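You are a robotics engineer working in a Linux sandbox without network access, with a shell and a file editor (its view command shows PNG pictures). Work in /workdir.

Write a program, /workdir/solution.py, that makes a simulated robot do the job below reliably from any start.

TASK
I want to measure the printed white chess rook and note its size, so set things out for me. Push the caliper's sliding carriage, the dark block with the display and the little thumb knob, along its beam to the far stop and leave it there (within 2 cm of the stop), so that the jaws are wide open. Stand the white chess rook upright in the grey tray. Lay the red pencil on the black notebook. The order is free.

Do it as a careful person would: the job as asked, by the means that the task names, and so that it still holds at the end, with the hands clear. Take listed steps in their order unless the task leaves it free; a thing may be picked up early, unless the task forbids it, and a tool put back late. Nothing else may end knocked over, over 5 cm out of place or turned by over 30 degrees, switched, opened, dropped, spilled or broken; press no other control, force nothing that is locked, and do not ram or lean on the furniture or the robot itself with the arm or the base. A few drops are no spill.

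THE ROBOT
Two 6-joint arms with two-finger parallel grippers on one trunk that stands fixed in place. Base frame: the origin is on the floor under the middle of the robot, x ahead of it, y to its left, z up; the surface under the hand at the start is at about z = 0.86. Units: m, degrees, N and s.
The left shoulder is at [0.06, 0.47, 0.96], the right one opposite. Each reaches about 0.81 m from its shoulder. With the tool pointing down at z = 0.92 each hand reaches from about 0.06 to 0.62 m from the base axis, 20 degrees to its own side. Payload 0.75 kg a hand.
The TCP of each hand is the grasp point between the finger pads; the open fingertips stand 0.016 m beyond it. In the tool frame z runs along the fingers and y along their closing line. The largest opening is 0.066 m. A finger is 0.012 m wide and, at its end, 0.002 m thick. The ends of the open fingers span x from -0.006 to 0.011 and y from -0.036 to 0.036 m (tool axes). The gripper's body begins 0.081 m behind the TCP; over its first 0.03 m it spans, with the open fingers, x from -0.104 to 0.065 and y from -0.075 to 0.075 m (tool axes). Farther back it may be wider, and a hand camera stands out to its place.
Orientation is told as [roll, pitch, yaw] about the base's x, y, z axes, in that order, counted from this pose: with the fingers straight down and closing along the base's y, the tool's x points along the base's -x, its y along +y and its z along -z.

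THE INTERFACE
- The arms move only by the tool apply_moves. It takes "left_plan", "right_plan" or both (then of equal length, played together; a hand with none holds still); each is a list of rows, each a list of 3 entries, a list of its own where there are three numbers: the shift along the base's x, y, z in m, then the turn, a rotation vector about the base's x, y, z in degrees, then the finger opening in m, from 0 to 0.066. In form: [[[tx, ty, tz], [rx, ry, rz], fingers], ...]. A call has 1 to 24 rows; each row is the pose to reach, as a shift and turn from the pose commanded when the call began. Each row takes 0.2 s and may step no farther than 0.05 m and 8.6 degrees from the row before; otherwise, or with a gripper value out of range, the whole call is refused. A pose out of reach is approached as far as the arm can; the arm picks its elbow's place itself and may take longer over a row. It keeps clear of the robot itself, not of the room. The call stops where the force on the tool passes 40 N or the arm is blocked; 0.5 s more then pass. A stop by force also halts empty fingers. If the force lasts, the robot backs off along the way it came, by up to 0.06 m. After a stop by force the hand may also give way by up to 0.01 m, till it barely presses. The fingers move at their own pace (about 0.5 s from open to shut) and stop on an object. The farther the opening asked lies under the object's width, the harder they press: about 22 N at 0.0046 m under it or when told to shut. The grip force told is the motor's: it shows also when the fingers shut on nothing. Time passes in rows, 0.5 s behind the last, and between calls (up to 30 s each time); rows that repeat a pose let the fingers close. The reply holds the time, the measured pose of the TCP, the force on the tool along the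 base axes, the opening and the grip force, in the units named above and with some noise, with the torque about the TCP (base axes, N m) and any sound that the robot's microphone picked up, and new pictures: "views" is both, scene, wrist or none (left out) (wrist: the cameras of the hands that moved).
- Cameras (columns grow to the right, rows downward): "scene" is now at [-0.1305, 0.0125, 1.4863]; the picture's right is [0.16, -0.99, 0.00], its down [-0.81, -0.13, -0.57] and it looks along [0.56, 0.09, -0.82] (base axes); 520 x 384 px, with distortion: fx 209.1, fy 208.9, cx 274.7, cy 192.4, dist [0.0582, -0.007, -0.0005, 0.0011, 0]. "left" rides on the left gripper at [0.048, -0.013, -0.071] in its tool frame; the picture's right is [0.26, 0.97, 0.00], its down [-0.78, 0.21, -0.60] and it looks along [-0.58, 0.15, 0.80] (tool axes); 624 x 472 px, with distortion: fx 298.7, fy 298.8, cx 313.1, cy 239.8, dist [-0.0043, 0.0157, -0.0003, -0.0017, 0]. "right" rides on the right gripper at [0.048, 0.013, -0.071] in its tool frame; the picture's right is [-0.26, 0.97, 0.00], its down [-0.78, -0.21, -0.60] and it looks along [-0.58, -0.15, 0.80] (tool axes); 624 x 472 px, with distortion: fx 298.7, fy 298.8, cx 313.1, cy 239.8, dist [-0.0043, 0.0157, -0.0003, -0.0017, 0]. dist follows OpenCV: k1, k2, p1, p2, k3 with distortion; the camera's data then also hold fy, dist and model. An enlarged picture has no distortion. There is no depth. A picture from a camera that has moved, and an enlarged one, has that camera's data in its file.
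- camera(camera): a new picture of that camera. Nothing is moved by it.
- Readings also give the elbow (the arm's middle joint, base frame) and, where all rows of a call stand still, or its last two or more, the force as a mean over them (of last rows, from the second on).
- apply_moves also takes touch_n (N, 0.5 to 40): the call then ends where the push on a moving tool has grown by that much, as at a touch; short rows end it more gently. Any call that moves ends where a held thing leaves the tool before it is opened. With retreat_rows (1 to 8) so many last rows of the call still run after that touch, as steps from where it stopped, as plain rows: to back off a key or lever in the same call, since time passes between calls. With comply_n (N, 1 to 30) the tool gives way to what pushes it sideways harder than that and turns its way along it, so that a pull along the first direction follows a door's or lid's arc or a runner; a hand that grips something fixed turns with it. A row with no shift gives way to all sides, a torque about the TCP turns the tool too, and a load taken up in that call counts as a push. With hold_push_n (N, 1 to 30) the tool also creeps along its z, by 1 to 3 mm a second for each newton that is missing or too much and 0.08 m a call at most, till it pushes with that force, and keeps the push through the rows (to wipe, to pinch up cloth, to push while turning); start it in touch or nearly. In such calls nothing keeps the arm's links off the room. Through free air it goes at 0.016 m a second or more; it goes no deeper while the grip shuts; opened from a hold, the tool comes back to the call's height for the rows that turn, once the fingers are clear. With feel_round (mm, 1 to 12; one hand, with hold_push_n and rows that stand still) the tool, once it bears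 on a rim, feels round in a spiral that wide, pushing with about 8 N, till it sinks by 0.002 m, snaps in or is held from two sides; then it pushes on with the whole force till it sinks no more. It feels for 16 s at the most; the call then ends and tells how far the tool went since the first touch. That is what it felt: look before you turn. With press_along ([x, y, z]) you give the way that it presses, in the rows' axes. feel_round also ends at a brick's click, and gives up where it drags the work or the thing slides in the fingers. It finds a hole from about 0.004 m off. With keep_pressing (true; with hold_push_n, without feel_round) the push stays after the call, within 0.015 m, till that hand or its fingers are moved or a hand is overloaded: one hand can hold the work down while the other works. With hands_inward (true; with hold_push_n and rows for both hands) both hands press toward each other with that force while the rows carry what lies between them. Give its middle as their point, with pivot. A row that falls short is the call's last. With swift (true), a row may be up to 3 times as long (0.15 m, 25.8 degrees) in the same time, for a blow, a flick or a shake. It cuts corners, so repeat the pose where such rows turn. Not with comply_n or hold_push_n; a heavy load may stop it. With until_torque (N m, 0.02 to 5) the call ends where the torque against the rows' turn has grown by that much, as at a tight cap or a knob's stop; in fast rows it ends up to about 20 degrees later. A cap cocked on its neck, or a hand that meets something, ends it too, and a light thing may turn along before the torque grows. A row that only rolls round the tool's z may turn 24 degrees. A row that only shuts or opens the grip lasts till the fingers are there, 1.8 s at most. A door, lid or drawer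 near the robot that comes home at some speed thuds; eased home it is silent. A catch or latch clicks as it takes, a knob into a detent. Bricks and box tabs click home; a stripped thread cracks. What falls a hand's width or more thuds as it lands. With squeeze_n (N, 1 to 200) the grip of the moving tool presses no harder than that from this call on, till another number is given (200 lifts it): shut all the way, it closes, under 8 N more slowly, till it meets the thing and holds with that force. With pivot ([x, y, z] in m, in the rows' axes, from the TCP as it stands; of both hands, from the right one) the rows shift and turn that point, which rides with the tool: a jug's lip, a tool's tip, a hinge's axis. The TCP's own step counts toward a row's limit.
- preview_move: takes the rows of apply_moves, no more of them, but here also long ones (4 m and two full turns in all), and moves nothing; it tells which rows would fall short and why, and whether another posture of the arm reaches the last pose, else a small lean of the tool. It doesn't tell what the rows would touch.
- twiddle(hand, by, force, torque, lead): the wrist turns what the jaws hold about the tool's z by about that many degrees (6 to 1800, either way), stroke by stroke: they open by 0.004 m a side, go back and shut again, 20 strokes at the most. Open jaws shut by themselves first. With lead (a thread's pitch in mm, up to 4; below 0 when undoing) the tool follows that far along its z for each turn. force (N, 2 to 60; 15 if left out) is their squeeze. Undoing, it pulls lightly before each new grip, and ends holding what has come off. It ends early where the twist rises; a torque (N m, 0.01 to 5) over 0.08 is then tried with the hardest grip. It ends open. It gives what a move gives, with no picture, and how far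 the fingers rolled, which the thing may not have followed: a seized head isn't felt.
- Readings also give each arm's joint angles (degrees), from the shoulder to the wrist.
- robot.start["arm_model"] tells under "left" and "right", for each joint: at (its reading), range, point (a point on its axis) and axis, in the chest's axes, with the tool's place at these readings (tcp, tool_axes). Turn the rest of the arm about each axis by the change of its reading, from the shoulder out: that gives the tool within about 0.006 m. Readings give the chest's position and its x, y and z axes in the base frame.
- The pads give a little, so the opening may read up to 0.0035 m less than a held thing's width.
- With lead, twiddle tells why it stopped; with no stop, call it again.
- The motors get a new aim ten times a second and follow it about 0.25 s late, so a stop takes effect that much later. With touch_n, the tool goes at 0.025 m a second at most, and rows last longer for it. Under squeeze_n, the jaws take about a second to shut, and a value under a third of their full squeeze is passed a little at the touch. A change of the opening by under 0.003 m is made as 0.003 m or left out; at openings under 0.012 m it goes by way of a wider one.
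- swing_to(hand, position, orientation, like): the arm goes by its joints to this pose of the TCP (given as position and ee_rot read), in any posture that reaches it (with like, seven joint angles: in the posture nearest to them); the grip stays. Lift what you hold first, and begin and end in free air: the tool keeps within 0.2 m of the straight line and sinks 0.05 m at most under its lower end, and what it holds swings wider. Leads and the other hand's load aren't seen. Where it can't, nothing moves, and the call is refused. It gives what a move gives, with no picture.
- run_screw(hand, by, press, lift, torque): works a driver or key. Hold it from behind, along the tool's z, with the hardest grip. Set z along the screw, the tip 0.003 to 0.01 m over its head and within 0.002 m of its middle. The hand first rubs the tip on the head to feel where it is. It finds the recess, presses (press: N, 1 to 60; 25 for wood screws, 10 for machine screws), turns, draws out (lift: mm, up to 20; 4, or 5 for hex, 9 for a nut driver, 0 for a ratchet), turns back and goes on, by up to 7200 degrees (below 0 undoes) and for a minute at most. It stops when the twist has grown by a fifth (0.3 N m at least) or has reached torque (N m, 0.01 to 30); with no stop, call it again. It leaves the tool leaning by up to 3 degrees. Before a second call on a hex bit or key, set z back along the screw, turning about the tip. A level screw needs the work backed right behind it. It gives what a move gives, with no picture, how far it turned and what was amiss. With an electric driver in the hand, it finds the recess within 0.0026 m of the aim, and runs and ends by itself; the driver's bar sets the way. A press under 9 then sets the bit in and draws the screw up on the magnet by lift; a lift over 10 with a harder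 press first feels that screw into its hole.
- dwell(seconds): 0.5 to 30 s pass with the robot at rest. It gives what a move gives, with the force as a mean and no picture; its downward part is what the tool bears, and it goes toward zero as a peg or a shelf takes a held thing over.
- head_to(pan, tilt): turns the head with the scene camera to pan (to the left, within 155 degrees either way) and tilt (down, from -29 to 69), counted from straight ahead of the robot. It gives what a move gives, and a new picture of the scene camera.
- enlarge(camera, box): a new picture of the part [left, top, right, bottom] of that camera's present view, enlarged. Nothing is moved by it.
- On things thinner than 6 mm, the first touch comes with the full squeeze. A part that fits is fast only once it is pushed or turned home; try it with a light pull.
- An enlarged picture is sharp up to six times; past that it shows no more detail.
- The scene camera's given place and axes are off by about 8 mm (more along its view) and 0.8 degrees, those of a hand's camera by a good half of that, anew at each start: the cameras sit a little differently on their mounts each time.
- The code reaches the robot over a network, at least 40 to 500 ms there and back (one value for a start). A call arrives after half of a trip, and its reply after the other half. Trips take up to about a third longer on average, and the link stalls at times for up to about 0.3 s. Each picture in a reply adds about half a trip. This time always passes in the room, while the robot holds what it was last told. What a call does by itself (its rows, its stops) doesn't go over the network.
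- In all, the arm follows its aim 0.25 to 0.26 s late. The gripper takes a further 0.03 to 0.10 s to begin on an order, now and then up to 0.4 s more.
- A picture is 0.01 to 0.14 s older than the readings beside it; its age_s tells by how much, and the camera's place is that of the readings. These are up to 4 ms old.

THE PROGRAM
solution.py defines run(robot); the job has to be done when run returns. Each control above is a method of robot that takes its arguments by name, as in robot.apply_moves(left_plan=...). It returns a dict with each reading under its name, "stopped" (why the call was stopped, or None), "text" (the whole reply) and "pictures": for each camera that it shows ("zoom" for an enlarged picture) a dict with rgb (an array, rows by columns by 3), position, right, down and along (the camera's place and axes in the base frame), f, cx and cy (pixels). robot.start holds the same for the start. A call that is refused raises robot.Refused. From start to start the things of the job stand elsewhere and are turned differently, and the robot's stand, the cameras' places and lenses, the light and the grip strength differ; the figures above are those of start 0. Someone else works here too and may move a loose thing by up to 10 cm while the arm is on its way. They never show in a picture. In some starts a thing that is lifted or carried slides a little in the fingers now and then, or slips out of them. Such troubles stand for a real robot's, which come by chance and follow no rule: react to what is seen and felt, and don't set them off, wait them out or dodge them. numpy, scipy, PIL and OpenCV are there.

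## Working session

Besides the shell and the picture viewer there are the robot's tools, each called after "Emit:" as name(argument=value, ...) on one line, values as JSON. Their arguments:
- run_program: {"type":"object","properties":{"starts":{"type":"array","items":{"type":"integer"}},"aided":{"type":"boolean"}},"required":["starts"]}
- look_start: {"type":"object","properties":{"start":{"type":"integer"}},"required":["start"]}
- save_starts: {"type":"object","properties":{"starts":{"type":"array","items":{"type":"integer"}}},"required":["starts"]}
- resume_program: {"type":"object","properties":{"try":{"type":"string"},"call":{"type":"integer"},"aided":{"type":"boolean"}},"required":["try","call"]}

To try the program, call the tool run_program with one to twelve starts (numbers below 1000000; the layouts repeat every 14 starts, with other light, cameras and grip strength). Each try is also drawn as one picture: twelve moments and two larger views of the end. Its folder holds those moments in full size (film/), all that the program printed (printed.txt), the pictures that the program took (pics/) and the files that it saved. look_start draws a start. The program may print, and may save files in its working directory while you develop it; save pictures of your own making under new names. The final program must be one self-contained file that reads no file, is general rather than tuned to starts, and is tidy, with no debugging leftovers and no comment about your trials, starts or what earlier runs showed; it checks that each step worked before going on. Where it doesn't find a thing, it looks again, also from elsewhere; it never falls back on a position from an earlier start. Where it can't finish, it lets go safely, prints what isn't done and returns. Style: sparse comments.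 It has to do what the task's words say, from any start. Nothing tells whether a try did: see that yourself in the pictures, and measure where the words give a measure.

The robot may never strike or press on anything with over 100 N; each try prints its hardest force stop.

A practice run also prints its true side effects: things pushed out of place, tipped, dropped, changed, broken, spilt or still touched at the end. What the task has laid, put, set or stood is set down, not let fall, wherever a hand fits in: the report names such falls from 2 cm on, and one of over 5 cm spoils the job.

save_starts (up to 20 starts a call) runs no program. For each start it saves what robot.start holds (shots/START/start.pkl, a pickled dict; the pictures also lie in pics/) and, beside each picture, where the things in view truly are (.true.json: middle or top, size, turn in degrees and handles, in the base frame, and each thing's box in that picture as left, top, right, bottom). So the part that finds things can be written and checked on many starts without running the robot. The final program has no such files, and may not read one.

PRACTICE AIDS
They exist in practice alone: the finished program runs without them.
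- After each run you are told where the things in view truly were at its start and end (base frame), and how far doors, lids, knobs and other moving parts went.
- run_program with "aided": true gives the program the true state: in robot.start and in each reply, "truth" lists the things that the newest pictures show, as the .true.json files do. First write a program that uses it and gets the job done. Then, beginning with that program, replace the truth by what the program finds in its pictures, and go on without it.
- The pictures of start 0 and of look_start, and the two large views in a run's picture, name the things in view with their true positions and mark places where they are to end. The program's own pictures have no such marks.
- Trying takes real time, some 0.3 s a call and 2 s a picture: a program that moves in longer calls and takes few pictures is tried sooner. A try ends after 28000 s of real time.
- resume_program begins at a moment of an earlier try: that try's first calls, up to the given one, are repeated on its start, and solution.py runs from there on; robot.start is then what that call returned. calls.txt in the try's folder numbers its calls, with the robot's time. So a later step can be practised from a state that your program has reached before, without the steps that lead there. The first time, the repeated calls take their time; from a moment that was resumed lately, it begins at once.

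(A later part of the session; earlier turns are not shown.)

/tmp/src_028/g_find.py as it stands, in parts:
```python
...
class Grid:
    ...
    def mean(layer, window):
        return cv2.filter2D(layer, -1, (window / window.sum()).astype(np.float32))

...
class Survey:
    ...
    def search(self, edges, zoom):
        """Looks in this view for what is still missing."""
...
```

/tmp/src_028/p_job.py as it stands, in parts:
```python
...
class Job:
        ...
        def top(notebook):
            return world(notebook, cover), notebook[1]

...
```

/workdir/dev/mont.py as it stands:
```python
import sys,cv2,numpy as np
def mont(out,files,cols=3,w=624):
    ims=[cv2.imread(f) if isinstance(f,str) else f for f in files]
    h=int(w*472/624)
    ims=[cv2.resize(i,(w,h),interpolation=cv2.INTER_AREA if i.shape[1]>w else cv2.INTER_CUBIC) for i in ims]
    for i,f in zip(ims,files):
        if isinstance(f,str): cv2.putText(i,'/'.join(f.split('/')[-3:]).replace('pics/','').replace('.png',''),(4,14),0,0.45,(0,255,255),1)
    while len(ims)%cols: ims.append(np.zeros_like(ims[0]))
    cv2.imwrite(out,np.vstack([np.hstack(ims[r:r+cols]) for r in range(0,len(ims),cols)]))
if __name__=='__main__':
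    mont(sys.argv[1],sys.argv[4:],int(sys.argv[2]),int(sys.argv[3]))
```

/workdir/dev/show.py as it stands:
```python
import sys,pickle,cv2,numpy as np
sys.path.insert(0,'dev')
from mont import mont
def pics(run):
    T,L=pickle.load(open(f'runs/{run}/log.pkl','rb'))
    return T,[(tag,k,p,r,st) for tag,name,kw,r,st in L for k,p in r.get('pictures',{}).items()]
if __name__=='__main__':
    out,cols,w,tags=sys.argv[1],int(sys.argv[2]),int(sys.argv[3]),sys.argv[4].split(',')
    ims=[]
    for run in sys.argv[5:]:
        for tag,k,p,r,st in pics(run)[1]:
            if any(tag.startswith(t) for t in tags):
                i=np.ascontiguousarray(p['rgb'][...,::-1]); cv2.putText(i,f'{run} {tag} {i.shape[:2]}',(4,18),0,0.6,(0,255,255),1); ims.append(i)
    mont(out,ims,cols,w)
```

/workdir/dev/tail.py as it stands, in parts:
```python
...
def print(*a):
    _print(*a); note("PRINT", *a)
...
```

View /workdir/v/a.png

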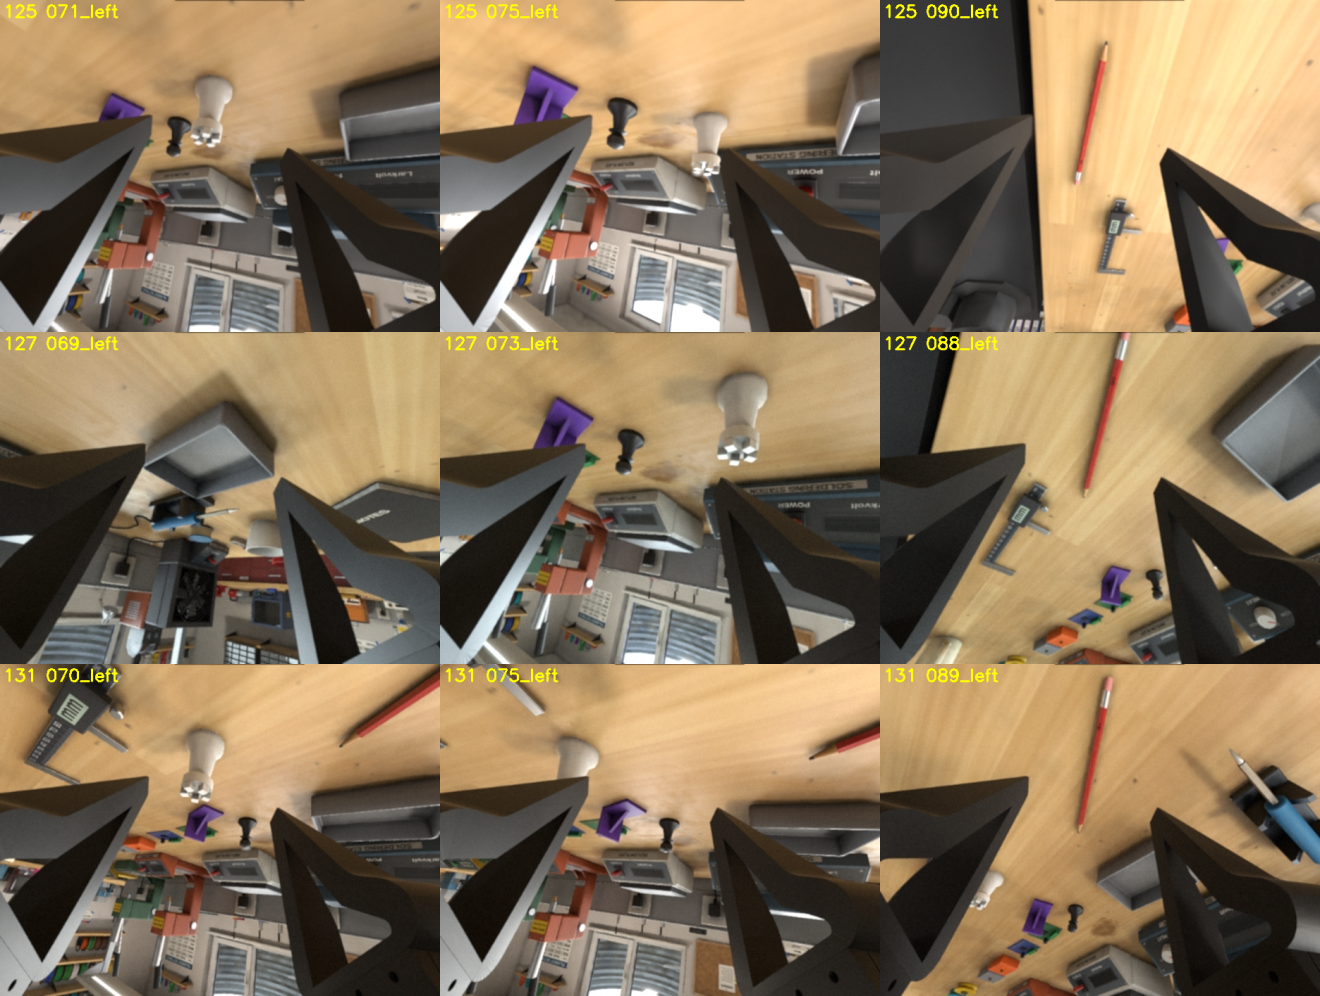

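Emit:
run_program(starts=[136,137,138,139,140,141,142,143,144,145,146,147])

```text
start 136: the program ran to its end; ended at 278 s after 142 calls; force stops 0; side effects: none; picture: runs/031_start136/film.png
truly, at the start (base frame, m): caliper slider middle [0.323, -0.209, 0.868], slid to 0.0 (shut 0.0, open 0.12); chess rook middle [0.434, -0.096, 0.884], turned -104.0 degrees; parts tray top [0.502, 0.113, 0.864], turned -66.0 degrees; pencil middle [0.276, 0.206, 0.864], turned -160.0 degrees; notebook middle [0.353, 0.401, 0.866], turned -50.0 degrees; caliper middle [0.34, -0.145, 0.862], turned 90.0 degrees; parts tray middle [0.502, 0.113, 0.874], turned -66.0 degrees; soldering iron middle [0.591, 0.25, 0.899], turned -90.0 degrees; kit cup middle [0.545, 0.42, 0.888], turned 90.0 degrees; corner bracket middle [0.515, -0.13, 0.88], turned 106.0 degrees; soldering iron rest middle [0.625, 0.25, 0.883], turned -90.0 degrees; chess pawn middle [0.565, -0.085, 0.882], turned -55.0 degrees; bearing drawer middle [0.394, -0.055, 0.715], slid to 0.0 (shut 0.0, open 0.336); tinned lamp board middle [0.565, -0.2, 0.866], turned -86.0 degrees; nut cup middle [0.545, 0.53, 0.89], turned 90.0 degrees; hand tool drawer middle [0.394, 0.435, 0.715], slid to 0.0 (shut 0.0, open 0.336)
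truly, at the end (base frame, m): caliper slider middle [0.327, -0.084, 0.868], slid to 0.12 (shut 0.0, open 0.12); chess rook middle [0.507, 0.113, 0.888], turned -114.0 degrees; parts tray top [0.502, 0.113, 0.864], turned -66.0 degrees; pencil middle [0.353, 0.4, 0.877], turned -164.0 degrees; notebook middle [0.353, 0.401, 0.866], turned -50.0 degrees; mug middle [0.35, -0.632, 0.907], turned 90.0 degrees
truly, parts that move: caliper slider slides from 0 (shut) to 120 (open) mm: 0 at the start, 0 to 120 on the way, 120 at the end; bearing drawer slides from 0 (shut) to 336 (open) mm: 0 at the start, 0 to 0 on the way, 0 at the end; hand tool drawer slides from 0 (shut) to 336 (open) mm: 0 at the start, 0 to 0 on the way, 0 at the end; reflow plate power switch turns from 0 (shut) to 44 (open) degrees: -0 at the start, -0 to -0 on the way, -0 at the end; pulley drawer slides from 0 (shut) to 336 (open) mm: 0 at the start, 0 to 0 on the way, 0 at the end; soldering station heat dial turns from 0 (shut) to 120 (open) degrees: 0 at the start, 0 to 0 on the way, 0 at the end; soldering station power switch turns from 0 (shut) to 44 (open) degrees: -0 at the start, -0 to -0 on the way, -0 at the end
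Looking again: the rook has moved.
All done.

start 137: the program ran to its end; ended at 235 s after 128 calls; force stops 0; side effects: none; picture: runs/031_start137/film.png
truly, at the start (base frame, m): caliper slider middle [0.323, -0.159, 0.868], slid to 0.0 (shut 0.0, open 0.12); chess rook middle [0.418, 0.08, 0.884], turned 30.0 degrees; parts tray top [0.596, 0.196, 0.864], turned -168.0 degrees; pencil middle [0.3, 0.125, 0.864], turned 21.0 degrees; notebook middle [0.302, 0.375, 0.866], turned 50.0 degrees; caliper middle [0.34, -0.095, 0.862], turned 90.0 degrees; corner bracket middle [0.515, -0.08, 0.88], turned 106.0 degrees; parts tray middle [0.596, 0.196, 0.874], turned -168.0 degrees; soldering iron middle [0.591, 0.3, 0.899], turned -90.0 degrees; chess pawn middle [0.565, -0.035, 0.882], turned -55.0 degrees; soldering iron rest middle [0.625, 0.3, 0.883], turned -90.0 degrees; kit cup middle [0.545, 0.47, 0.888], turned 90.0 degrees; tinned lamp board middle [0.565, -0.15, 0.866], turned -86.0 degrees; bearing drawer middle [0.394, -0.005, 0.715], slid to 0.0 (shut 0.0, open 0.336); pasted sensor board middle [0.565, -0.25, 0.866], turned -96.0 degrees; soldering station power switch middle [0.717, 0.107, 0.913], turned to -0.0 degrees (shut 0.0, open 44.0)
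truly, at the end (base frame, m): caliper slider middle [0.324, -0.035, 0.868], slid to 0.12 (shut 0.0, open 0.12); chess rook middle [0.598, 0.198, 0.888], turned 70.0 degrees; parts tray top [0.596, 0.196, 0.864], turned -168.0 degrees; pencil middle [0.293, 0.375, 0.877], turned -14.0 degrees; notebook middle [0.302, 0.375, 0.866], turned 50.0 degrees; mug middle [0.35, -0.582, 0.907], turned 90.0 degrees; nut cup middle [0.545, 0.58, 0.89], turned 90.0 degrees; screw cup middle [0.545, 0.68, 0.89], turned 90.0 degrees
truly, parts that move: caliper slider slides from 0 (shut) to 120 (open) mm: 0 at the start, 0 to 120 on the way, 120 at the end; bearing drawer slides from 0 (shut) to 336 (open) mm: 0 at the start, 0 to 0 on the way, 0 at the end; soldering station power switch turns from 0 (shut) to 44 (open) degrees: -0 at the start, -0 to -0 on the way, -0 at the end; reflow plate power switch turns from 0 (shut) to 44 (open) degrees: -0 at the start, -0 to -0 on the way, -0 at the end; pulley drawer slides from 0 (shut) to 336 (open) mm: 0 at the start, 0 to 0 on the way, 0 at the end; soldering station heat dial turns from 0 (shut) to 120 (open) degrees: 0 at the start, 0 to 0 on the way, 0 at the end; hand tool drawer slides from 0 (shut) to 336 (open) mm: 0 at the start, 0 to 0 on the way, 0 at the end
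All done.

start 138: the program ran to its end; ended at 249 s after 136 calls; force stops 0; side effects: none; picture: runs/031_start138/film.png
truly, at the start (base frame, m): caliper slider middle [0.323, -0.209, 0.868], slid to 0.0 (shut 0.0, open 0.12); chess rook middle [0.403, -0.036, 0.884], turned 162.0 degrees; parts tray top [0.561, 0.02, 0.864], turned -1.0 degrees; pencil middle [0.301, 0.158, 0.864], turned 20.0 degrees; notebook middle [0.274, 0.361, 0.866], turned 166.0 degrees; caliper middle [0.34, -0.145, 0.862], turned 90.0 degrees; corner bracket middle [0.515, -0.13, 0.88], turned 106.0 degrees; chess pawn middle [0.565, -0.085, 0.882], turned -55.0 degrees; parts tray middle [0.561, 0.02, 0.874], turned -1.0 degrees; soldering iron middle [0.591, 0.25, 0.899], turned -90.0 degrees; bearing drawer middle [0.394, -0.055, 0.715], slid to 0.0 (shut 0.0, open 0.336); tinned lamp board middle [0.565, -0.2, 0.866], turned -86.0 degrees; soldering iron rest middle [0.625, 0.25, 0.883], turned -90.0 degrees; kit cup middle [0.545, 0.42, 0.888], turned 90.0 degrees; pasted sensor board middle [0.565, -0.3, 0.866], turned -96.0 degrees; soldering station power switch middle [0.716, 0.058, 0.913], turned to -0.0 degrees (shut 0.0, open 44.0)
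truly, at the end (base frame, m): caliper slider middle [0.325, -0.084, 0.868], slid to 0.12 (shut 0.0, open 0.12); chess rook middle [0.565, 0.019, 0.888], turned 166.0 degrees; parts tray top [0.561, 0.02, 0.864], turned -1.0 degrees; pencil middle [0.268, 0.379, 0.877], turned -79.0 degrees; notebook middle [0.274, 0.361, 0.866], turned 166.0 degrees; mug middle [0.35, -0.632, 0.907], turned 90.0 degrees; screw cup middle [0.545, 0.63, 0.89], turned 90.0 degrees; nut cup middle [0.545, 0.53, 0.89], turned 90.0 degrees
truly, parts that move: caliper slider slides from 0 (shut) to 120 (open) mm: 0 at the start, 0 to 120 on the way, 120 at the end; bearing drawer slides from 0 (shut) to 336 (open) mm: 0 at the start, 0 to 0 on the way, 0 at the end; soldering station power switch turns from 0 (shut) to 44 (open) degrees: -0 at the start, -0 to -0 on the way, -0 at the end; reflow plate power switch turns from 0 (shut) to 44 (open) degrees: -0 at the start, -0 to -0 on the way, -0 at the end; pulley drawer slides from 0 (shut) to 336 (open) mm: 0 at the start, 0 to 0 on the way, 0 at the end; soldering station heat dial turns from 0 (shut) to 120 (open) degrees: 0 at the start, 0 to 0 on the way, 0 at the end; hand tool drawer slides from 0 (shut) to 336 (open) mm: 0 at the start, 0 to 0 on the way, 0 at the end
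All done.

start 139: the program ran to its end; ended at 264 s after 123 calls; force stops 0; side effects: none; picture: runs/031_start139/film.png
truly, at the start (base frame, m): caliper slider middle [0.323, -0.209, 0.868], slid to 0.0 (shut 0.0, open 0.12); chess rook middle [0.534, -0.009, 0.884], turned 136.0 degrees; parts tray top [0.629, 0.144, 0.864], turned 88.0 degrees; pencil middle [0.263, 0.072, 0.864], turned 85.0 degrees; notebook middle [0.377, 0.368, 0.866], turned -86.0 degrees; caliper middle [0.34, -0.145, 0.862], turned 90.0 degrees; corner bracket middle [0.515, -0.13, 0.88], turned 106.0 degrees; chess pawn middle [0.565, -0.085, 0.882], turned -55.0 degrees; bearing drawer middle [0.394, -0.055, 0.715], slid to 0.0 (shut 0.0, open 0.336); tinned lamp board middle [0.565, -0.2, 0.866], turned -86.0 degrees; soldering iron middle [0.591, 0.25, 0.899], turned -90.0 degrees; kit cup middle [0.545, 0.42, 0.888], turned 90.0 degrees; soldering iron rest middle [0.625, 0.25, 0.883], turned -90.0 degrees; parts tray middle [0.629, 0.144, 0.874], turned 88.0 degrees; pasted sensor board middle [0.565, -0.3, 0.866], turned -96.0 degrees
truly, at the end (base frame, m): caliper slider middle [0.324, -0.085, 0.868], slid to 0.12 (shut 0.0, open 0.12); chess rook middle [0.629, 0.142, 0.888], turned -178.0 degrees; parts tray top [0.629, 0.144, 0.864], turned 88.0 degrees; pencil middle [0.372, 0.367, 0.877], turned 158.0 degrees; notebook middle [0.377, 0.368, 0.866], turned -86.0 degrees; mug middle [0.35, -0.632, 0.907], turned 90.0 degrees; screw cup middle [0.545, 0.63, 0.89], turned 90.0 degrees; nut cup middle [0.545, 0.53, 0.89], turned 90.0 degrees
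truly, parts that move: caliper slider slides from 0 (shut) to 120 (open) mm: 0 at the start, 0 to 120 on the way, 120 at the end; bearing drawer slides from 0 (shut) to 336 (open) mm: 0 at the start, 0 to 0 on the way, 0 at the end; reflow plate power switch turns from 0 (shut) to 44 (open) degrees: -0 at the start, -0 to -0 on the way, -0 at the end; pulley drawer slides from 0 (shut) to 336 (open) mm: 0 at the start, 0 to 0 on the way, 0 at the end; soldering station heat dial turns from 0 (shut) to 120 (open) degrees: 0 at the start, 0 to 0 on the way, 0 at the end; soldering station power switch turns from 0 (shut) to 44 (open) degrees: -0 at the start, -0 to -0 on the way, -0 at the end; hand tool drawer slides from 0 (shut) to 336 (open) mm: 0 at the start, 0 to 0 on the way, 0 at the end
All done.

start 140: the program ran to its end; ended at 235 s after 127 calls; force stops 0; side effects: none; picture: runs/031_start140/film.png
truly, at the start (base frame, m): caliper slider middle [0.323, -0.159, 0.868], slid to 0.0 (shut 0.0, open 0.12); chess rook middle [0.501, 0.023, 0.884], turned 158.0 degrees; parts tray top [0.553, 0.16, 0.864], turned 76.0 degrees; pencil middle [0.265, 0.093, 0.864], turned -138.0 degrees; notebook middle [0.377, 0.451, 0.866], turned 22.0 degrees; caliper middle [0.34, -0.095, 0.862], turned 90.0 degrees; corner bracket middle [0.515, -0.08, 0.88], turned 106.0 degrees; chess pawn middle [0.565, -0.035, 0.882], turned -55.0 degrees; bearing drawer middle [0.394, -0.005, 0.715], slid to 0.0 (shut 0.0, open 0.336); tinned lamp board middle [0.565, -0.15, 0.866], turned -86.0 degrees; parts tray middle [0.553, 0.16, 0.874], turned 76.0 degrees; pasted sensor board middle [0.565, -0.25, 0.866], turned -96.0 degrees; soldering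 iron middle [0.591, 0.3, 0.899], turned -90.0 degrees; kit cup middle [0.545, 0.47, 0.888], turned 90.0 degrees; soldering iron rest middle [0.625, 0.3, 0.883], turned -90.0 degrees
truly, at the end (base frame, m): caliper slider middle [0.326, -0.033, 0.868], slid to 0.12 (shut 0.0, open 0.12); chess rook middle [0.556, 0.161, 0.888], turned 149.0 degrees; parts tray top [0.554, 0.16, 0.864], turned 76.0 degrees; pencil middle [0.38, 0.46, 0.877], turned -43.0 degrees; notebook middle [0.379, 0.453, 0.866], turned 21.0 degrees; mug middle [0.35, -0.582, 0.907], turned 90.0 degrees; nut cup middle [0.545, 0.58, 0.89], turned 90.0 degrees; screw cup middle [0.545, 0.68, 0.89], turned 90.0 degrees
truly, parts that move: caliper slider slides from 0 (shut) to 120 (open) mm: 0 at the start, 0 to 120 on the way, 120 at the end; bearing drawer slides from 0 (shut) to 336 (open) mm: 0 at the start, 0 to 0 on the way, 0 at the end; reflow plate power switch turns from 0 (shut) to 44 (open) degrees: -0 at the start, -0 to -0 on the way, -0 at the end; pulley drawer slides from 0 (shut) to 336 (open) mm: 0 at the start, 0 to 0 on the way, 0 at the end; soldering station heat dial turns from 0 (shut) to 120 (open) degrees: 0 at the start, 0 to 0 on the way, 0 at the end; soldering station power switch turns from 0 (shut) to 44 (open) degrees: -0 at the start, -0 to -0 on the way, -0 at the end; hand tool drawer slides from 0 (shut) to 336 (open) mm: 0 at the start, 0 to 0 on the way, 0 at the end; fume extractor fan turns from 0 (shut) to 360 (open) degrees: 0 at the start, 0 to 0 on the way, 0 at the end
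All done.

start 141: the program ran to its end; ended at 226 s after 119 calls; force stops 0; side effects: none; picture: runs/031_start141/film.png
truly, at the start (base frame, m): caliper slider middle [0.323, -0.209, 0.868], slid to 0.0 (shut 0.0, open 0.12); chess rook middle [0.545, -0.023, 0.884], turned 47.0 degrees; parts tray top [0.49, 0.173, 0.864], turned 1.0 degrees; pencil middle [0.34, 0.063, 0.864], turned -68.0 degrees; notebook middle [0.341, 0.45, 0.866], turned -140.0 degrees; caliper middle [0.34, -0.145, 0.862], turned 90.0 degrees; parts tray middle [0.49, 0.173, 0.874], turned 1.0 degrees; corner bracket middle [0.515, -0.13, 0.88], turned 106.0 degrees; soldering iron middle [0.591, 0.25, 0.899], turned -90.0 degrees; kit cup middle [0.545, 0.42, 0.888], turned 90.0 degrees; chess pawn middle [0.565, -0.085, 0.882], turned -55.0 degrees; soldering iron rest middle [0.625, 0.25, 0.883], turned -90.0 degrees; bearing drawer middle [0.394, -0.055, 0.715], slid to 0.0 (shut 0.0, open 0.336); tinned lamp board middle [0.565, -0.2, 0.866], turned -86.0 degrees; nut cup middle [0.545, 0.53, 0.89], turned 90.0 degrees; hand tool drawer middle [0.394, 0.435, 0.715], slid to 0.0 (shut 0.0, open 0.336)
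truly, at the end (base frame, m): caliper slider middle [0.325, -0.085, 0.868], slid to 0.12 (shut 0.0, open 0.12); chess rook middle [0.476, 0.174, 0.888], turned 77.0 degrees; parts tray top [0.49, 0.173, 0.864], turned 1.0 degrees; pencil middle [0.331, 0.456, 0.877], turned -25.0 degrees; notebook middle [0.341, 0.45, 0.866], turned -140.0 degrees; mug middle [0.35, -0.632, 0.907], turned 90.0 degrees; screw cup middle [0.545, 0.63, 0.89], turned 90.0 degrees; nut cup middle [0.545, 0.53, 0.89], turned 90.0 degrees
truly, parts that move: caliper slider slides from 0 (shut) to 120 (open) mm: 0 at the start, 0 to 120 on the way, 120 at the end; bearing drawer slides from 0 (shut) to 336 (open) mm: 0 at the start, 0 to 0 on the way, 0 at the end; hand tool drawer slides from 0 (shut) to 336 (open) mm: 0 at the start, 0 to 0 on the way, 0 at the end; reflow plate power switch turns from 0 (shut) to 44 (open) degrees: -0 at the start, -0 to -0 on the way, -0 at the end; pulley drawer slides from 0 (shut) to 336 (open) mm: 0 at the start, 0 to 0 on the way, 0 at the end; soldering station heat dial turns from 0 (shut) to 120 (open) degrees: 0 at the start, 0 to 0 on the way, 0 at the end; soldering station power switch turns from 0 (shut) to 44 (open) degrees: -0 at the start, -0 to -0 on the way, -0 at the end
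All done.

start 142: the program ran to its end; ended at 283 s after 147 calls; force stops 0; side effects: none; picture: runs/031_start142/film.png
truly, at the start (base frame, m): caliper slider middle [0.373, -0.259, 0.868], slid to 0.0 (shut 0.0, open 0.12); chess rook middle [0.519, -0.071, 0.884], turned -147.0 degrees; parts tray top [0.636, 0.074, 0.864], turned 158.0 degrees; pencil middle [0.429, 0.05, 0.864], turned 76.0 degrees; notebook middle [0.408, 0.282, 0.866], turned 114.0 degrees; caliper middle [0.39, -0.195, 0.862], turned 90.0 degrees; parts tray middle [0.636, 0.074, 0.874], turned 158.0 degrees; corner bracket middle [0.565, -0.18, 0.88], turned 106.0 degrees; kit cup middle [0.595, 0.37, 0.888], turned 90.0 degrees; soldering iron middle [0.641, 0.2, 0.899], turned -90.0 degrees; soldering iron rest middle [0.675, 0.2, 0.883], turned -90.0 degrees; chess pawn middle [0.615, -0.135, 0.882], turned -55.0 degrees; bearing drawer middle [0.444, -0.105, 0.715], slid to 0.0 (shut 0.0, open 0.336); hand tool drawer middle [0.444, 0.385, 0.715], slid to 0.0 (shut 0.0, open 0.336); tinned lamp board middle [0.615, -0.25, 0.866], turned -86.0 degrees
truly, at the end (base frame, m): caliper slider middle [0.375, -0.134, 0.868], slid to 0.12 (shut 0.0, open 0.12); chess rook middle [0.633, 0.073, 0.888], turned -132.0 degrees; parts tray top [0.636, 0.074, 0.864], turned 158.0 degrees; pencil middle [0.392, 0.276, 0.877], turned 179.0 degrees; notebook middle [0.408, 0.282, 0.866], turned 114.0 degrees; mug middle [0.4, -0.682, 0.907], turned 90.0 degrees
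truly, parts that move: caliper slider slides from 0 (shut) to 120 (open) mm: 0 at the start, 0 to 120 on the way, 120 at the end; bearing drawer slides from 0 (shut) to 336 (open) mm: 0 at the start, 0 to 0 on the way, 0 at the end; hand tool drawer slides from 0 (shut) to 336 (open) mm: 0 at the start, 0 to 0 on the way, 0 at the end; reflow plate power switch turns from 0 (shut) to 44 (open) degrees: -0 at the start, -0 to -0 on the way, -0 at the end; pulley drawer slides from 0 (shut) to 336 (open) mm: 0 at the start, 0 to 0 on the way, 0 at the end; nozzle drawer slides from 0 (shut) to 336 (open) mm: 0 at the start, 0 to 0 on the way, 0 at the end; soldering station heat dial turns from 0 (shut) to 120 (open) degrees: 0 at the start, 0 to 0 on the way, 0 at the end; soldering station power switch turns from 0 (shut) to 44 (open) degrees: -0 at the start, -0 to -0 on the way, -0 at the end
Looking again: the pencil has moved.
All done.

start 143: the program ran to its end; ended at 262 s after 139 calls; force stops 0; side effects: none; picture: runs/031_start143/film.png
truly, at the start (base frame, m): caliper slider middle [0.323, -0.209, 0.868], slid to 0.0 (shut 0.0, open 0.12); chess rook middle [0.441, 0.013, 0.884], turned -116.0 degrees; parts tray top [0.502, 0.135, 0.864], turned 109.0 degrees; pencil middle [0.248, 0.061, 0.864], turned -105.0 degrees; notebook middle [0.358, 0.422, 0.866], turned -4.0 degrees; caliper middle [0.34, -0.145, 0.862], turned 90.0 degrees; parts tray middle [0.502, 0.135, 0.874], turned 109.0 degrees; kit cup middle [0.545, 0.42, 0.888], turned 90.0 degrees; corner bracket middle [0.515, -0.13, 0.88], turned 106.0 degrees; soldering iron middle [0.591, 0.25, 0.899], turned -90.0 degrees; soldering iron rest middle [0.625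, 0.25, 0.883], turned -90.0 degrees; chess pawn middle [0.565, -0.085, 0.882], turned -55.0 degrees; bearing drawer middle [0.394, -0.055, 0.715], slid to 0.0 (shut 0.0, open 0.336); tinned lamp board middle [0.565, -0.2, 0.866], turned -86.0 degrees; nut cup middle [0.545, 0.53, 0.89], turned 90.0 degrees; solder reel middle [0.695, 0.38, 0.874], turned 90.0 degrees
truly, at the end (base frame, m): caliper slider middle [0.324, -0.085, 0.868], slid to 0.12 (shut 0.0, open 0.12); chess rook middle [0.501, 0.132, 0.888], turned -123.0 degrees; parts tray top [0.502, 0.135, 0.864], turned 109.0 degrees; pencil middle [0.359, 0.429, 0.877], turned -69.0 degrees; notebook middle [0.358, 0.422, 0.866], turned -4.0 degrees; mug middle [0.35, -0.632, 0.907], turned 90.0 degrees; screw cup middle [0.545, 0.63, 0.89], turned 90.0 degrees; nut cup middle [0.545, 0.53, 0.89], turned 90.0 degrees
truly, parts that move: caliper slider slides from 0 (shut) to 120 (open) mm: 0 at the start, 0 to 120 on the way, 120 at the end; bearing drawer slides from 0 (shut) to 336 (open) mm: 0 at the start, 0 to 0 on the way, 0 at the end; reflow plate power switch turns from 0 (shut) to 44 (open) degrees: -0 at the start, -0 to -0 on the way, -0 at the end; pulley drawer slides from 0 (shut) to 336 (open) mm: 0 at the start, 0 to 0 on the way, 0 at the end; soldering station heat dial turns from 0 (shut) to 120 (open) degrees: 0 at the start, 0 to 0 on the way, 0 at the end; hand tool drawer slides from 0 (shut) to 336 (open) mm: 0 at the start, 0 to 0 on the way, 0 at the end; soldering station power switch turns from 0 (shut) to 44 (open) degrees: -0 at the start, -0 to -0 on the way, -0 at the end
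All done.

start 144: the program ran to its end; ended at 233 s after 124 calls; force stops 0; side effects: none; picture: runs/031_start144/film.png
truly, at the start (base frame, m): caliper slider middle [0.323, -0.209, 0.868], slid to 0.0 (shut 0.0, open 0.12); chess rook middle [0.457, -0.068, 0.884], turned 163.0 degrees; parts tray top [0.434, 0.061, 0.864], turned -106.0 degrees; pencil middle [0.439, 0.184, 0.864], turned 170.0 degrees; notebook middle [0.384, 0.457, 0.866], turned 4.0 degrees; caliper middle [0.34, -0.145, 0.862], turned 90.0 degrees; parts tray middle [0.434, 0.061, 0.874], turned -106.0 degrees; corner bracket middle [0.515, -0.13, 0.88], turned 106.0 degrees; chess pawn middle [0.565, -0.085, 0.882], turned -55.0 degrees; tinned lamp board middle [0.565, -0.2, 0.866], turned -86.0 degrees; bearing drawer middle [0.394, -0.055, 0.715], slid to 0.0 (shut 0.0, open 0.336); soldering iron middle [0.591, 0.25, 0.899], turned -90.0 degrees; kit cup middle [0.545, 0.42, 0.888], turned 90.0 degrees; soldering iron rest middle [0.625, 0.25, 0.883], turned -90.0 degrees; pasted sensor board middle [0.565, -0.3, 0.866], turned -96.0 degrees
truly, at the end (base frame, m): caliper slider middle [0.325, -0.085, 0.868], slid to 0.12 (shut 0.0, open 0.12); chess rook middle [0.434, 0.058, 0.888], turned 172.0 degrees; parts tray top [0.434, 0.061, 0.864], turned -106.0 degrees; pencil middle [0.391, 0.458, 0.877], turned 120.0 degrees; notebook middle [0.386, 0.458, 0.866], turned 4.0 degrees; mug middle [0.35, -0.632, 0.907], turned 90.0 degrees; screw cup middle [0.545, 0.63, 0.89], turned 90.0 degrees; nut cup middle [0.545, 0.53, 0.89], turned 90.0 degrees
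truly, parts that move: caliper slider slides from 0 (shut) to 120 (open) mm: 0 at the start, 0 to 120 on the way, 120 at the end; bearing drawer slides from 0 (shut) to 336 (open) mm: 0 at the start, 0 to 0 on the way, 0 at the end; reflow plate power switch turns from 0 (shut) to 44 (open) degrees: -0 at the start, -0 to -0 on the way, -0 at the end; pulley drawer slides from 0 (shut) to 336 (open) mm: 0 at the start, 0 to 0 on the way, 0 at the end; soldering station heat dial turns from 0 (shut) to 120 (open) degrees: 0 at the start, 0 to 0 on the way, 0 at the end; soldering station power switch turns from 0 (shut) to 44 (open) degrees: -0 at the start, -0 to -0 on the way, -0 at the end; hand tool drawer slides from 0 (shut) to 336 (open) mm: 0 at the start, 0 to 0 on the way, 0 at the end; fume extractor power switch turns from 0 (shut) to 44 (open) degrees: -0 at the start, -0 to -0 on the way, -0 at the end
All done.

start 145: the program ran to its end; ended at 566 s after 225 calls; force stops 0; side effects: none; picture: runs/031_start145/film.png
truly, at the start (base frame, m): caliper slider middle [0.323, -0.209, 0.868], slid to 0.0 (shut 0.0, open 0.12); chess rook middle [0.407, -0.031, 0.884], turned -48.0 degrees; parts tray top [0.582, 0.075, 0.864], turned -99.0 degrees; pencil middle [0.423, 0.145, 0.864], turned -63.0 degrees; notebook middle [0.379, 0.492, 0.866], turned 176.0 degrees; caliper middle [0.34, -0.145, 0.862], turned 90.0 degrees; corner bracket middle [0.515, -0.13, 0.88], turned 106.0 degrees; chess pawn middle [0.565, -0.085, 0.882], turned -55.0 degrees; tinned lamp board middle [0.565, -0.2, 0.866], turned -86.0 degrees; bearing drawer middle [0.394, -0.055, 0.715], slid to 0.0 (shut 0.0, open 0.336); parts tray middle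 [0.582, 0.075, 0.874], turned -99.0 degrees; pasted sensor board middle [0.565, -0.3, 0.866], turned -96.0 degrees; soldering iron middle [0.591, 0.25, 0.899], turned -90.0 degrees; kit cup middle [0.545, 0.42, 0.888], turned 90.0 degrees; soldering iron rest middle [0.625, 0.25, 0.883], turned -90.0 degrees
truly, at the end (base frame, m): caliper slider middle [0.327, -0.084, 0.868], slid to 0.12 (shut 0.0, open 0.12); chess rook middle [0.407, -0.031, 0.884], turned -48.0 degrees; parts tray top [0.582, 0.075, 0.864], turned -99.0 degrees; pencil middle [0.378, 0.499, 0.877], turned -118.0 degrees; notebook middle [0.379, 0.492, 0.866], turned 176.0 degrees; mug middle [0.35, -0.632, 0.907], turned 90.0 degrees; screw cup middle [0.545, 0.63, 0.89], turned 90.0 degrees
truly, parts that move: caliper slider slides from 0 (shut) to 120 (open) mm: 0 at the start, 0 to 120 on the way, 120 at the end; bearing drawer slides from 0 (shut) to 336 (open) mm: 0 at the start, 0 to 0 on the way, 0 at the end; reflow plate power switch turns from 0 (shut) to 44 (open) degrees: -0 at the start, -0 to -0 on the way, -0 at the end; pulley drawer slides from 0 (shut) to 336 (open) mm: 0 at the start, 0 to 0 on the way, 0 at the end; soldering station heat dial turns from 0 (shut) to 120 (open) degrees: 0 at the start, 0 to 0 on the way, 0 at the end; soldering station power switch turns from 0 (shut) to 44 (open) degrees: -0 at the start, -0 to -0 on the way, -0 at the end; hand tool drawer slides from 0 (shut) to 336 (open) mm: 0 at the start, 0 to 0 on the way, 0 at the end; fume extractor fan turns from 0 (shut) to 360 (open) degrees: 0 at the start, 0 to 0 on the way, 0 at the end
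Looking again: the hand's camera doesn't find the rook.
Looking again: the pencil is no longer where it was.
Looking again: the hand's camera doesn't find the rook.
Looking again: the hand's camera doesn't find the rook.
Looking again: the hand's camera doesn't find the rook.
Looking again: the hand's camera doesn't find the rook.
Looking again: the hand's camera doesn't find the rook.
Looking again: the hand's camera doesn't find the rook.
Looking again: the hand's camera doesn't find the rook.
Not done: the rook does not stand in the tray.

start 146: the program ran to its end; ended at 271 s after 141 calls; force stops 0; side effects: none; picture: runs/031_start146/film.png
truly, at the start (base frame, m): caliper slider middle [0.323, -0.159, 0.868], slid to 0.0 (shut 0.0, open 0.12); chess rook middle [0.434, -0.019, 0.884], turned -172.0 degrees; parts tray top [0.46, 0.059, 0.864], turned 0.0 degrees; pencil middle [0.39, 0.168, 0.864], turned -16.0 degrees; notebook middle [0.332, 0.362, 0.866], turned -66.0 degrees; caliper middle [0.34, -0.095, 0.862], turned 90.0 degrees; soldering iron middle [0.591, 0.3, 0.899], turned -90.0 degrees; kit cup middle [0.545, 0.47, 0.888], turned 90.0 degrees; soldering iron rest middle [0.625, 0.3, 0.883], turned -90.0 degrees; parts tray middle [0.46, 0.059, 0.874], turned 0.0 degrees; corner bracket middle [0.515, -0.08, 0.88], turned 106.0 degrees; chess pawn middle [0.565, -0.035, 0.882], turned -55.0 degrees; nut cup middle [0.545, 0.58, 0.89], turned 90.0 degrees; solder reel middle [0.695, 0.43, 0.874], turned 90.0 degrees; tinned lamp board middle [0.565, -0.15, 0.866], turned -86.0 degrees; bearing drawer middle [0.394, -0.005, 0.715], slid to 0.0 (shut 0.0, open 0.336)
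truly, at the end (base frame, m): caliper slider middle [0.324, -0.035, 0.868], slid to 0.12 (shut 0.0, open 0.12); chess rook middle [0.459, 0.055, 0.888], turned 165.0 degrees; parts tray top [0.46, 0.059, 0.864], turned 0.0 degrees; pencil middle [0.318, 0.356, 0.877], turned -2.0 degrees; notebook middle [0.332, 0.361, 0.866], turned -66.0 degrees; mug middle [0.35, -0.582, 0.907], turned 90.0 degrees; nut cup middle [0.545, 0.58, 0.89], turned 90.0 degrees
truly, parts that move: caliper slider slides from 0 (shut) to 120 (open) mm: 0 at the start, 0 to 120 on the way, 120 at the end; bearing drawer slides from 0 (shut) to 336 (open) mm: 0 at the start, 0 to 0 on the way, 0 at the end; reflow plate power switch turns from 0 (shut) to 44 (open) degrees: -0 at the start, -0 to -0 on the way, -0 at the end; pulley drawer slides from 0 (shut) to 336 (open) mm: 0 at the start, 0 to 0 on the way, 0 at the end; soldering station heat dial turns from 0 (shut) to 120 (open) degrees: 0 at the start, 0 to 0 on the way, 0 at the end; soldering station power switch turns from 0 (shut) to 44 (open) degrees: -0 at the start, -0 to -0 on the way, -0 at the end; hand tool drawer slides from 0 (shut) to 336 (open) mm: 0 at the start, 0 to 0 on the way, 0 at the end
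Looking again: the pencil is no longer where it was.
All done.

start 147: the program ran to its end; ended at 283 s after 142 calls; force stops 0; side effects: none; picture: runs/031_start147/film.png
truly, at the start (base frame, m): caliper slider middle [0.323, -0.209, 0.868], slid to 0.0 (shut 0.0, open 0.12); chess rook middle [0.448, 0.082, 0.884], turned -80.0 degrees; parts tray top [0.59, 0.1, 0.864], turned -179.0 degrees; pencil middle [0.436, 0.175, 0.864], turned -172.0 degrees; notebook middle [0.363, 0.409, 0.866], turned 90.0 degrees; caliper middle [0.34, -0.145, 0.862], turned 90.0 degrees; corner bracket middle [0.515, -0.13, 0.88], turned 106.0 degrees; kit cup middle [0.545, 0.42, 0.888], turned 90.0 degrees; soldering iron middle [0.591, 0.25, 0.899], turned -90.0 degrees; chess pawn middle [0.565, -0.085, 0.882], turned -55.0 degrees; soldering iron rest middle [0.625, 0.25, 0.883], turned -90.0 degrees; parts tray middle [0.59, 0.1, 0.874], turned -179.0 degrees; bearing drawer middle [0.394, -0.055, 0.715], slid to 0.0 (shut 0.0, open 0.336); tinned lamp board middle [0.565, -0.2, 0.866], turned -86.0 degrees; nut cup middle [0.545, 0.53, 0.89], turned 90.0 degrees; hand tool drawer middle [0.394, 0.435, 0.715], slid to 0.0 (shut 0.0, open 0.336)
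truly, at the end (base frame, m): caliper slider middle [0.325, -0.085, 0.868], slid to 0.12 (shut 0.0, open 0.12); chess rook middle [0.589, 0.096, 0.888], turned -78.0 degrees; parts tray top [0.59, 0.1, 0.864], turned -179.0 degrees; pencil middle [0.368, 0.408, 0.877], turned 155.0 degrees; notebook middle [0.362, 0.407, 0.866], turned 90.0 degrees; mug middle [0.35, -0.632, 0.907], turned 90.0 degrees; screw cup middle [0.545, 0.63, 0.89], turned 90.0 degrees; nut cup middle [0.545, 0.53, 0.89], turned 90.0 degrees
truly, parts that move: caliper slider slides from 0 (shut) to 120 (open) mm: 0 at the start, 0 to 120 on the way, 120 at the end; bearing drawer slides from 0 (shut) to 336 (open) mm: 0 at the start, 0 to 0 on the way, 0 at the end; hand tool drawer slides from 0 (shut) to 336 (open) mm: 0 at the start, 0 to 0 on the way, 0 at the end; reflow plate power switch turns from 0 (shut) to 44 (open) degrees: -0 at the start, -0 to -0 on the way, -0 at the end; pulley drawer slides from 0 (shut) to 336 (open) mm: 0 at the start, 0 to 0 on the way, 0 at the end; soldering station heat dial turns from 0 (shut) to 120 (open) degrees: 0 at the start, 0 to 0 on the way, 0 at the end; soldering station power switch turns from 0 (shut) to 44 (open) degrees: -0 at the start, -0 to -0 on the way, -0 at the end; fume extractor power switch turns from 0 (shut) to 44 (open) degrees: -0 at the start, -0 to -0 on the way, -0 at the end
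Looking again: the pencil has moved.
All done.
```

```bash
cd /workdir && ls runs/031_start145/pics | grep png | tr '\n' ' '; cat runs/031_start145/pics/001_left.json; echo; cat dev/lib.py | head -60
```

```text
000_left.png 000_right.png 000_scene.png 001_left.png 002_right.png 006_scene.png 007_zoom.png 008_zoom.png 009_zoom.png 010_zoom.png 014_right.png 016_right.png 031_right.png 053_right.png 057_scene.png 058_zoom.png 059_zoom.png 060_zoom.png 061_zoom.png 065_left.png 067_left.png 070_left.png 073_left.png 077_scene.png 078_zoom.png 079_zoom.png 080_zoom.png 081_zoom.png 083_zoom.png 085_left.png 088_left.png 090_left.png 094_scene.png 095_zoom.png 096_zoom.png 097_zoom.png 098_zoom.png 101_left.png 104_left.png 106_left.png 109_left.png 112_scene.png 113_zoom.png 114_zoom.png 115_zoom.png 116_zoom.png 117_zoom.png 120_left.png 122_left.png 124_left.png 127_left.png 142_left.png 156_scene.png 157_zoom.png 158_zoom.png 159_zoom.png 160_zoom.png 163_left.png 165_left.png 167_left.png 170_left.png 173_scene.png 174_zoom.png 175_zoom.png 176_zoom.png 177_zoom.png 180_left.png 182_left.png 184_left.png 186_left.png 190_scene.png 191_zoom.png 192_zoom.png 193_zoom.png 194_zoom.png 196_left.png 199_left.png 201_left.png 203_left.png 206_scene.png 207_zoom.png 208_zoom.png 209_zoom.png 210_zoom.png 212_left.png 214_left.png 217_left.png 219_left.png 222_scene.png 223_zoom.png 224_zoom.png 225_zoom.png 226_zoom.png 229_left.png 231_left.png 233_left.png 235_left.png 238_scene.png 239_zoom.png 240_zoom.png 241_zoom.png 242_zoom.png 243_zoom.png 245_left.png 247_left.png 250_left.png 252_left.png 255_scene.png 256_zoom.png 257_zoom.png 258_zoom.png 259_zoom.png {"position": [0.2347, 0.2013, 1.2206], "right": [-0.2547, 0.9669, 0.0096], "down": [0.7805, 0.1998, 0.5925], "along":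 [0.5709, 0.1584, -0.8056], "f": 298.7, "cx": 313.1, "cy": 239.8, "fy": 298.8, "dist": [-0.0043, 0.0157, -0.0003, -0.0017, 0], "model": "radial", "age_s": 0.023}
import sys,glob,pickle,time,os; sys.path.insert(0,'/workdir/dev')
for f in sorted(glob.glob('/workdir/src/*.py')): exec(compile(open(f).read(),f,'exec'))
from show import pics
from mont import mont
RUNS=sorted(r.split('/')[-1] for r in glob.glob('/workdir/runs/00[67]_*'))
def draw(E,shape,place,crop=None,k=2,txt='',extra=()):
    px,n=E.trace(shape.outline(E.view,place),place)
    c=(px.min(0)+px.max(0))/2; w=crop or max(20,(px.max(0)-px.min(0)).max()*0.65); k=k*100/w
    M=np.array([[k,0,-k*(c[0]-w*1.32)],[0,k,-k*(c[1]-w)]])
    im=E.view.rgb[...,::-1].copy(); im[E.blind]=im[E.blind]//2+np.array([90,0,0],np.uint8)
    im=cv2.warpAffine(im,M,(int(2.64*w*k),int(2*w*k)),flags=cv2.INTER_CUBIC)
    for sh,pl in ((shape,place),)+tuple(extra):
        px,n=E.trace(sh.outline(E.view,pl),pl)
        for p in px@M[:,:2].T+M[:,2]: cv2.circle(im,(int(p[0]*8),int(p[1]*8)),8,(0,255,0) if sh is shape else (255,255,0),-1,cv2.LINE_AA,3)
    cv2.putText(im,txt,(3,18),0,0.6,(0,255,255),2)
    return im
def tilt(R): return np.degrees(np.arccos(np.clip(R[2,2],-1,1)))
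def note(*a): print(*a,end=' ')
```

```bash
cd /workdir && python3 - <<'E'
import sys,cv2
sys.path.insert(0,'dev')
from mont import mont
L=['001_left','065_left','067_left','070_left','073_left','104_left','106_left','109_left','165_left']
ims=[]
for n in L:
    im=cv2.imread(f'runs/031_start145/pics/{n}.png'); cv2.putText(im,f'{n}',(4,24),0,0.8,(0,255,255),2); ims.append(im)
mont('v/a.png',ims,3,500)
E
```

```text
(no output)
```

View /workdir/v/a.png

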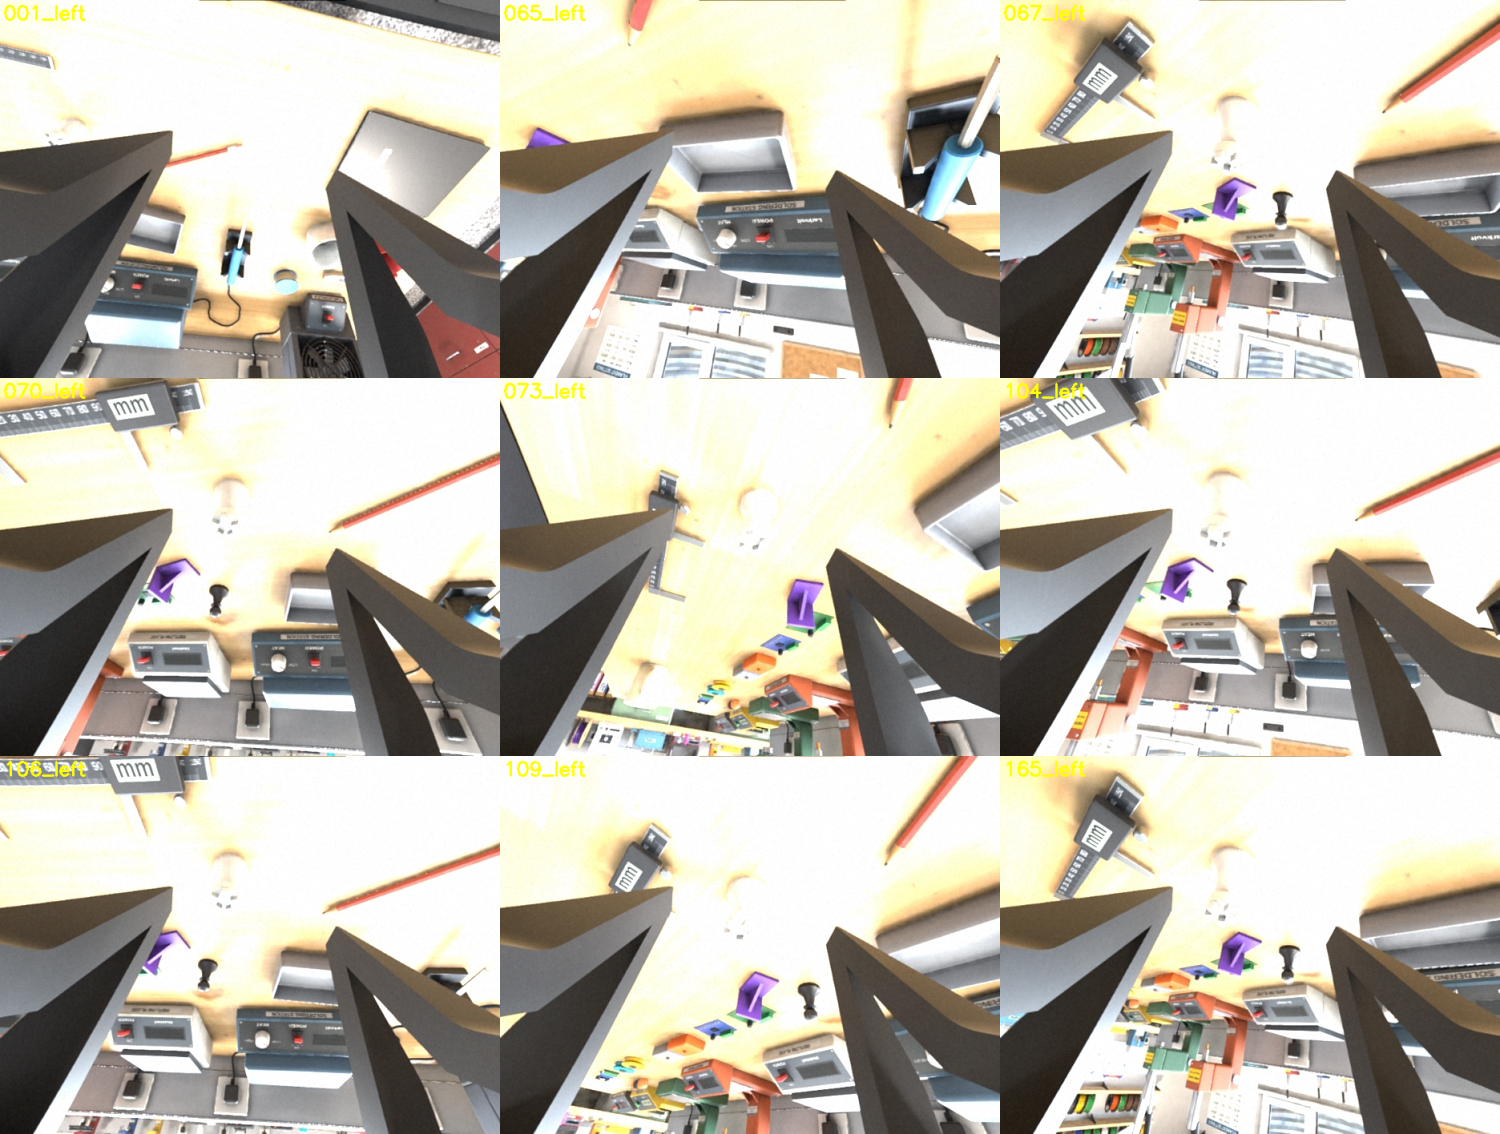

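```bash
cd /workdir && ls shots | wc -l; python3 - <<'E'
import glob,cv2,numpy as np,re
rows={}
for d in glob.glob('shots/*/pics')+glob.glob('runs/*/pics'):
    s=int(re.search(r'(\d+)/pics',d).group(1))
    if s in rows: continue
    r=[]
    for c in ('left','right','scene'):
        f=sorted(glob.glob(f'{d}/000_{c}.png'))
        if not f: break
        im=cv2.imread(f[0]); top=im[:150] if c!='scene' else im[140:200,130:420]
        r+= [(top.min(-1)>245).mean(), np.median(top.min(-1))]
    else: rows[s]=r
print(len(rows))
for s,r in sorted(rows.items(),key=lambda kv:-max(kv[1][1],kv[1][3]))[:16]: print(s,np.round(r,2))
A=np.array(list(rows.values())); print(np.percentile(A[:,[1,3,5]],[0,5,25,50,75,95,100],axis=0))
E
```

```text
20
125
145 [  0.69 252.     0.   120.     0.    69.  ]
117 [  0.   118.     0.23 216.     0.   122.  ]
59 [  0. 123.   0. 172.   0. 117.]
41 [  0. 155.   0. 129.   0. 116.]
64 [  0. 144.   0. 106.   0. 108.]
72 [  0. 143.   0. 117.   0. 138.]
130 [  0. 141.   0. 126.   0. 103.]
139 [  0. 138.   0. 114.   0. 132.]
58 [  0. 132.   0. 137.   0. 146.]
61 [  0. 133.   0. 136.   0. 138.]
46 [  0. 136.   0. 122.   0. 124.]
63 [  0. 121.   0. 136.   0. 130.]
65 [  0. 135.   0. 111.   0. 137.]
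114 [  0. 134.   0. 118.   0. 150.]
99 [  0. 134.   0. 109.   0. 129.]
13 [  0. 132.   0. 114.   0. 114.]
[[ 86.   69.   56. ]
 [ 96.2  98.   61.2]
 [108.  108.   89. ]
 [116.  114.  115. ]
 [125.  121.  124. ]
 [135.8 129.8 139.8]
 [252.  216.  154. ]]
```

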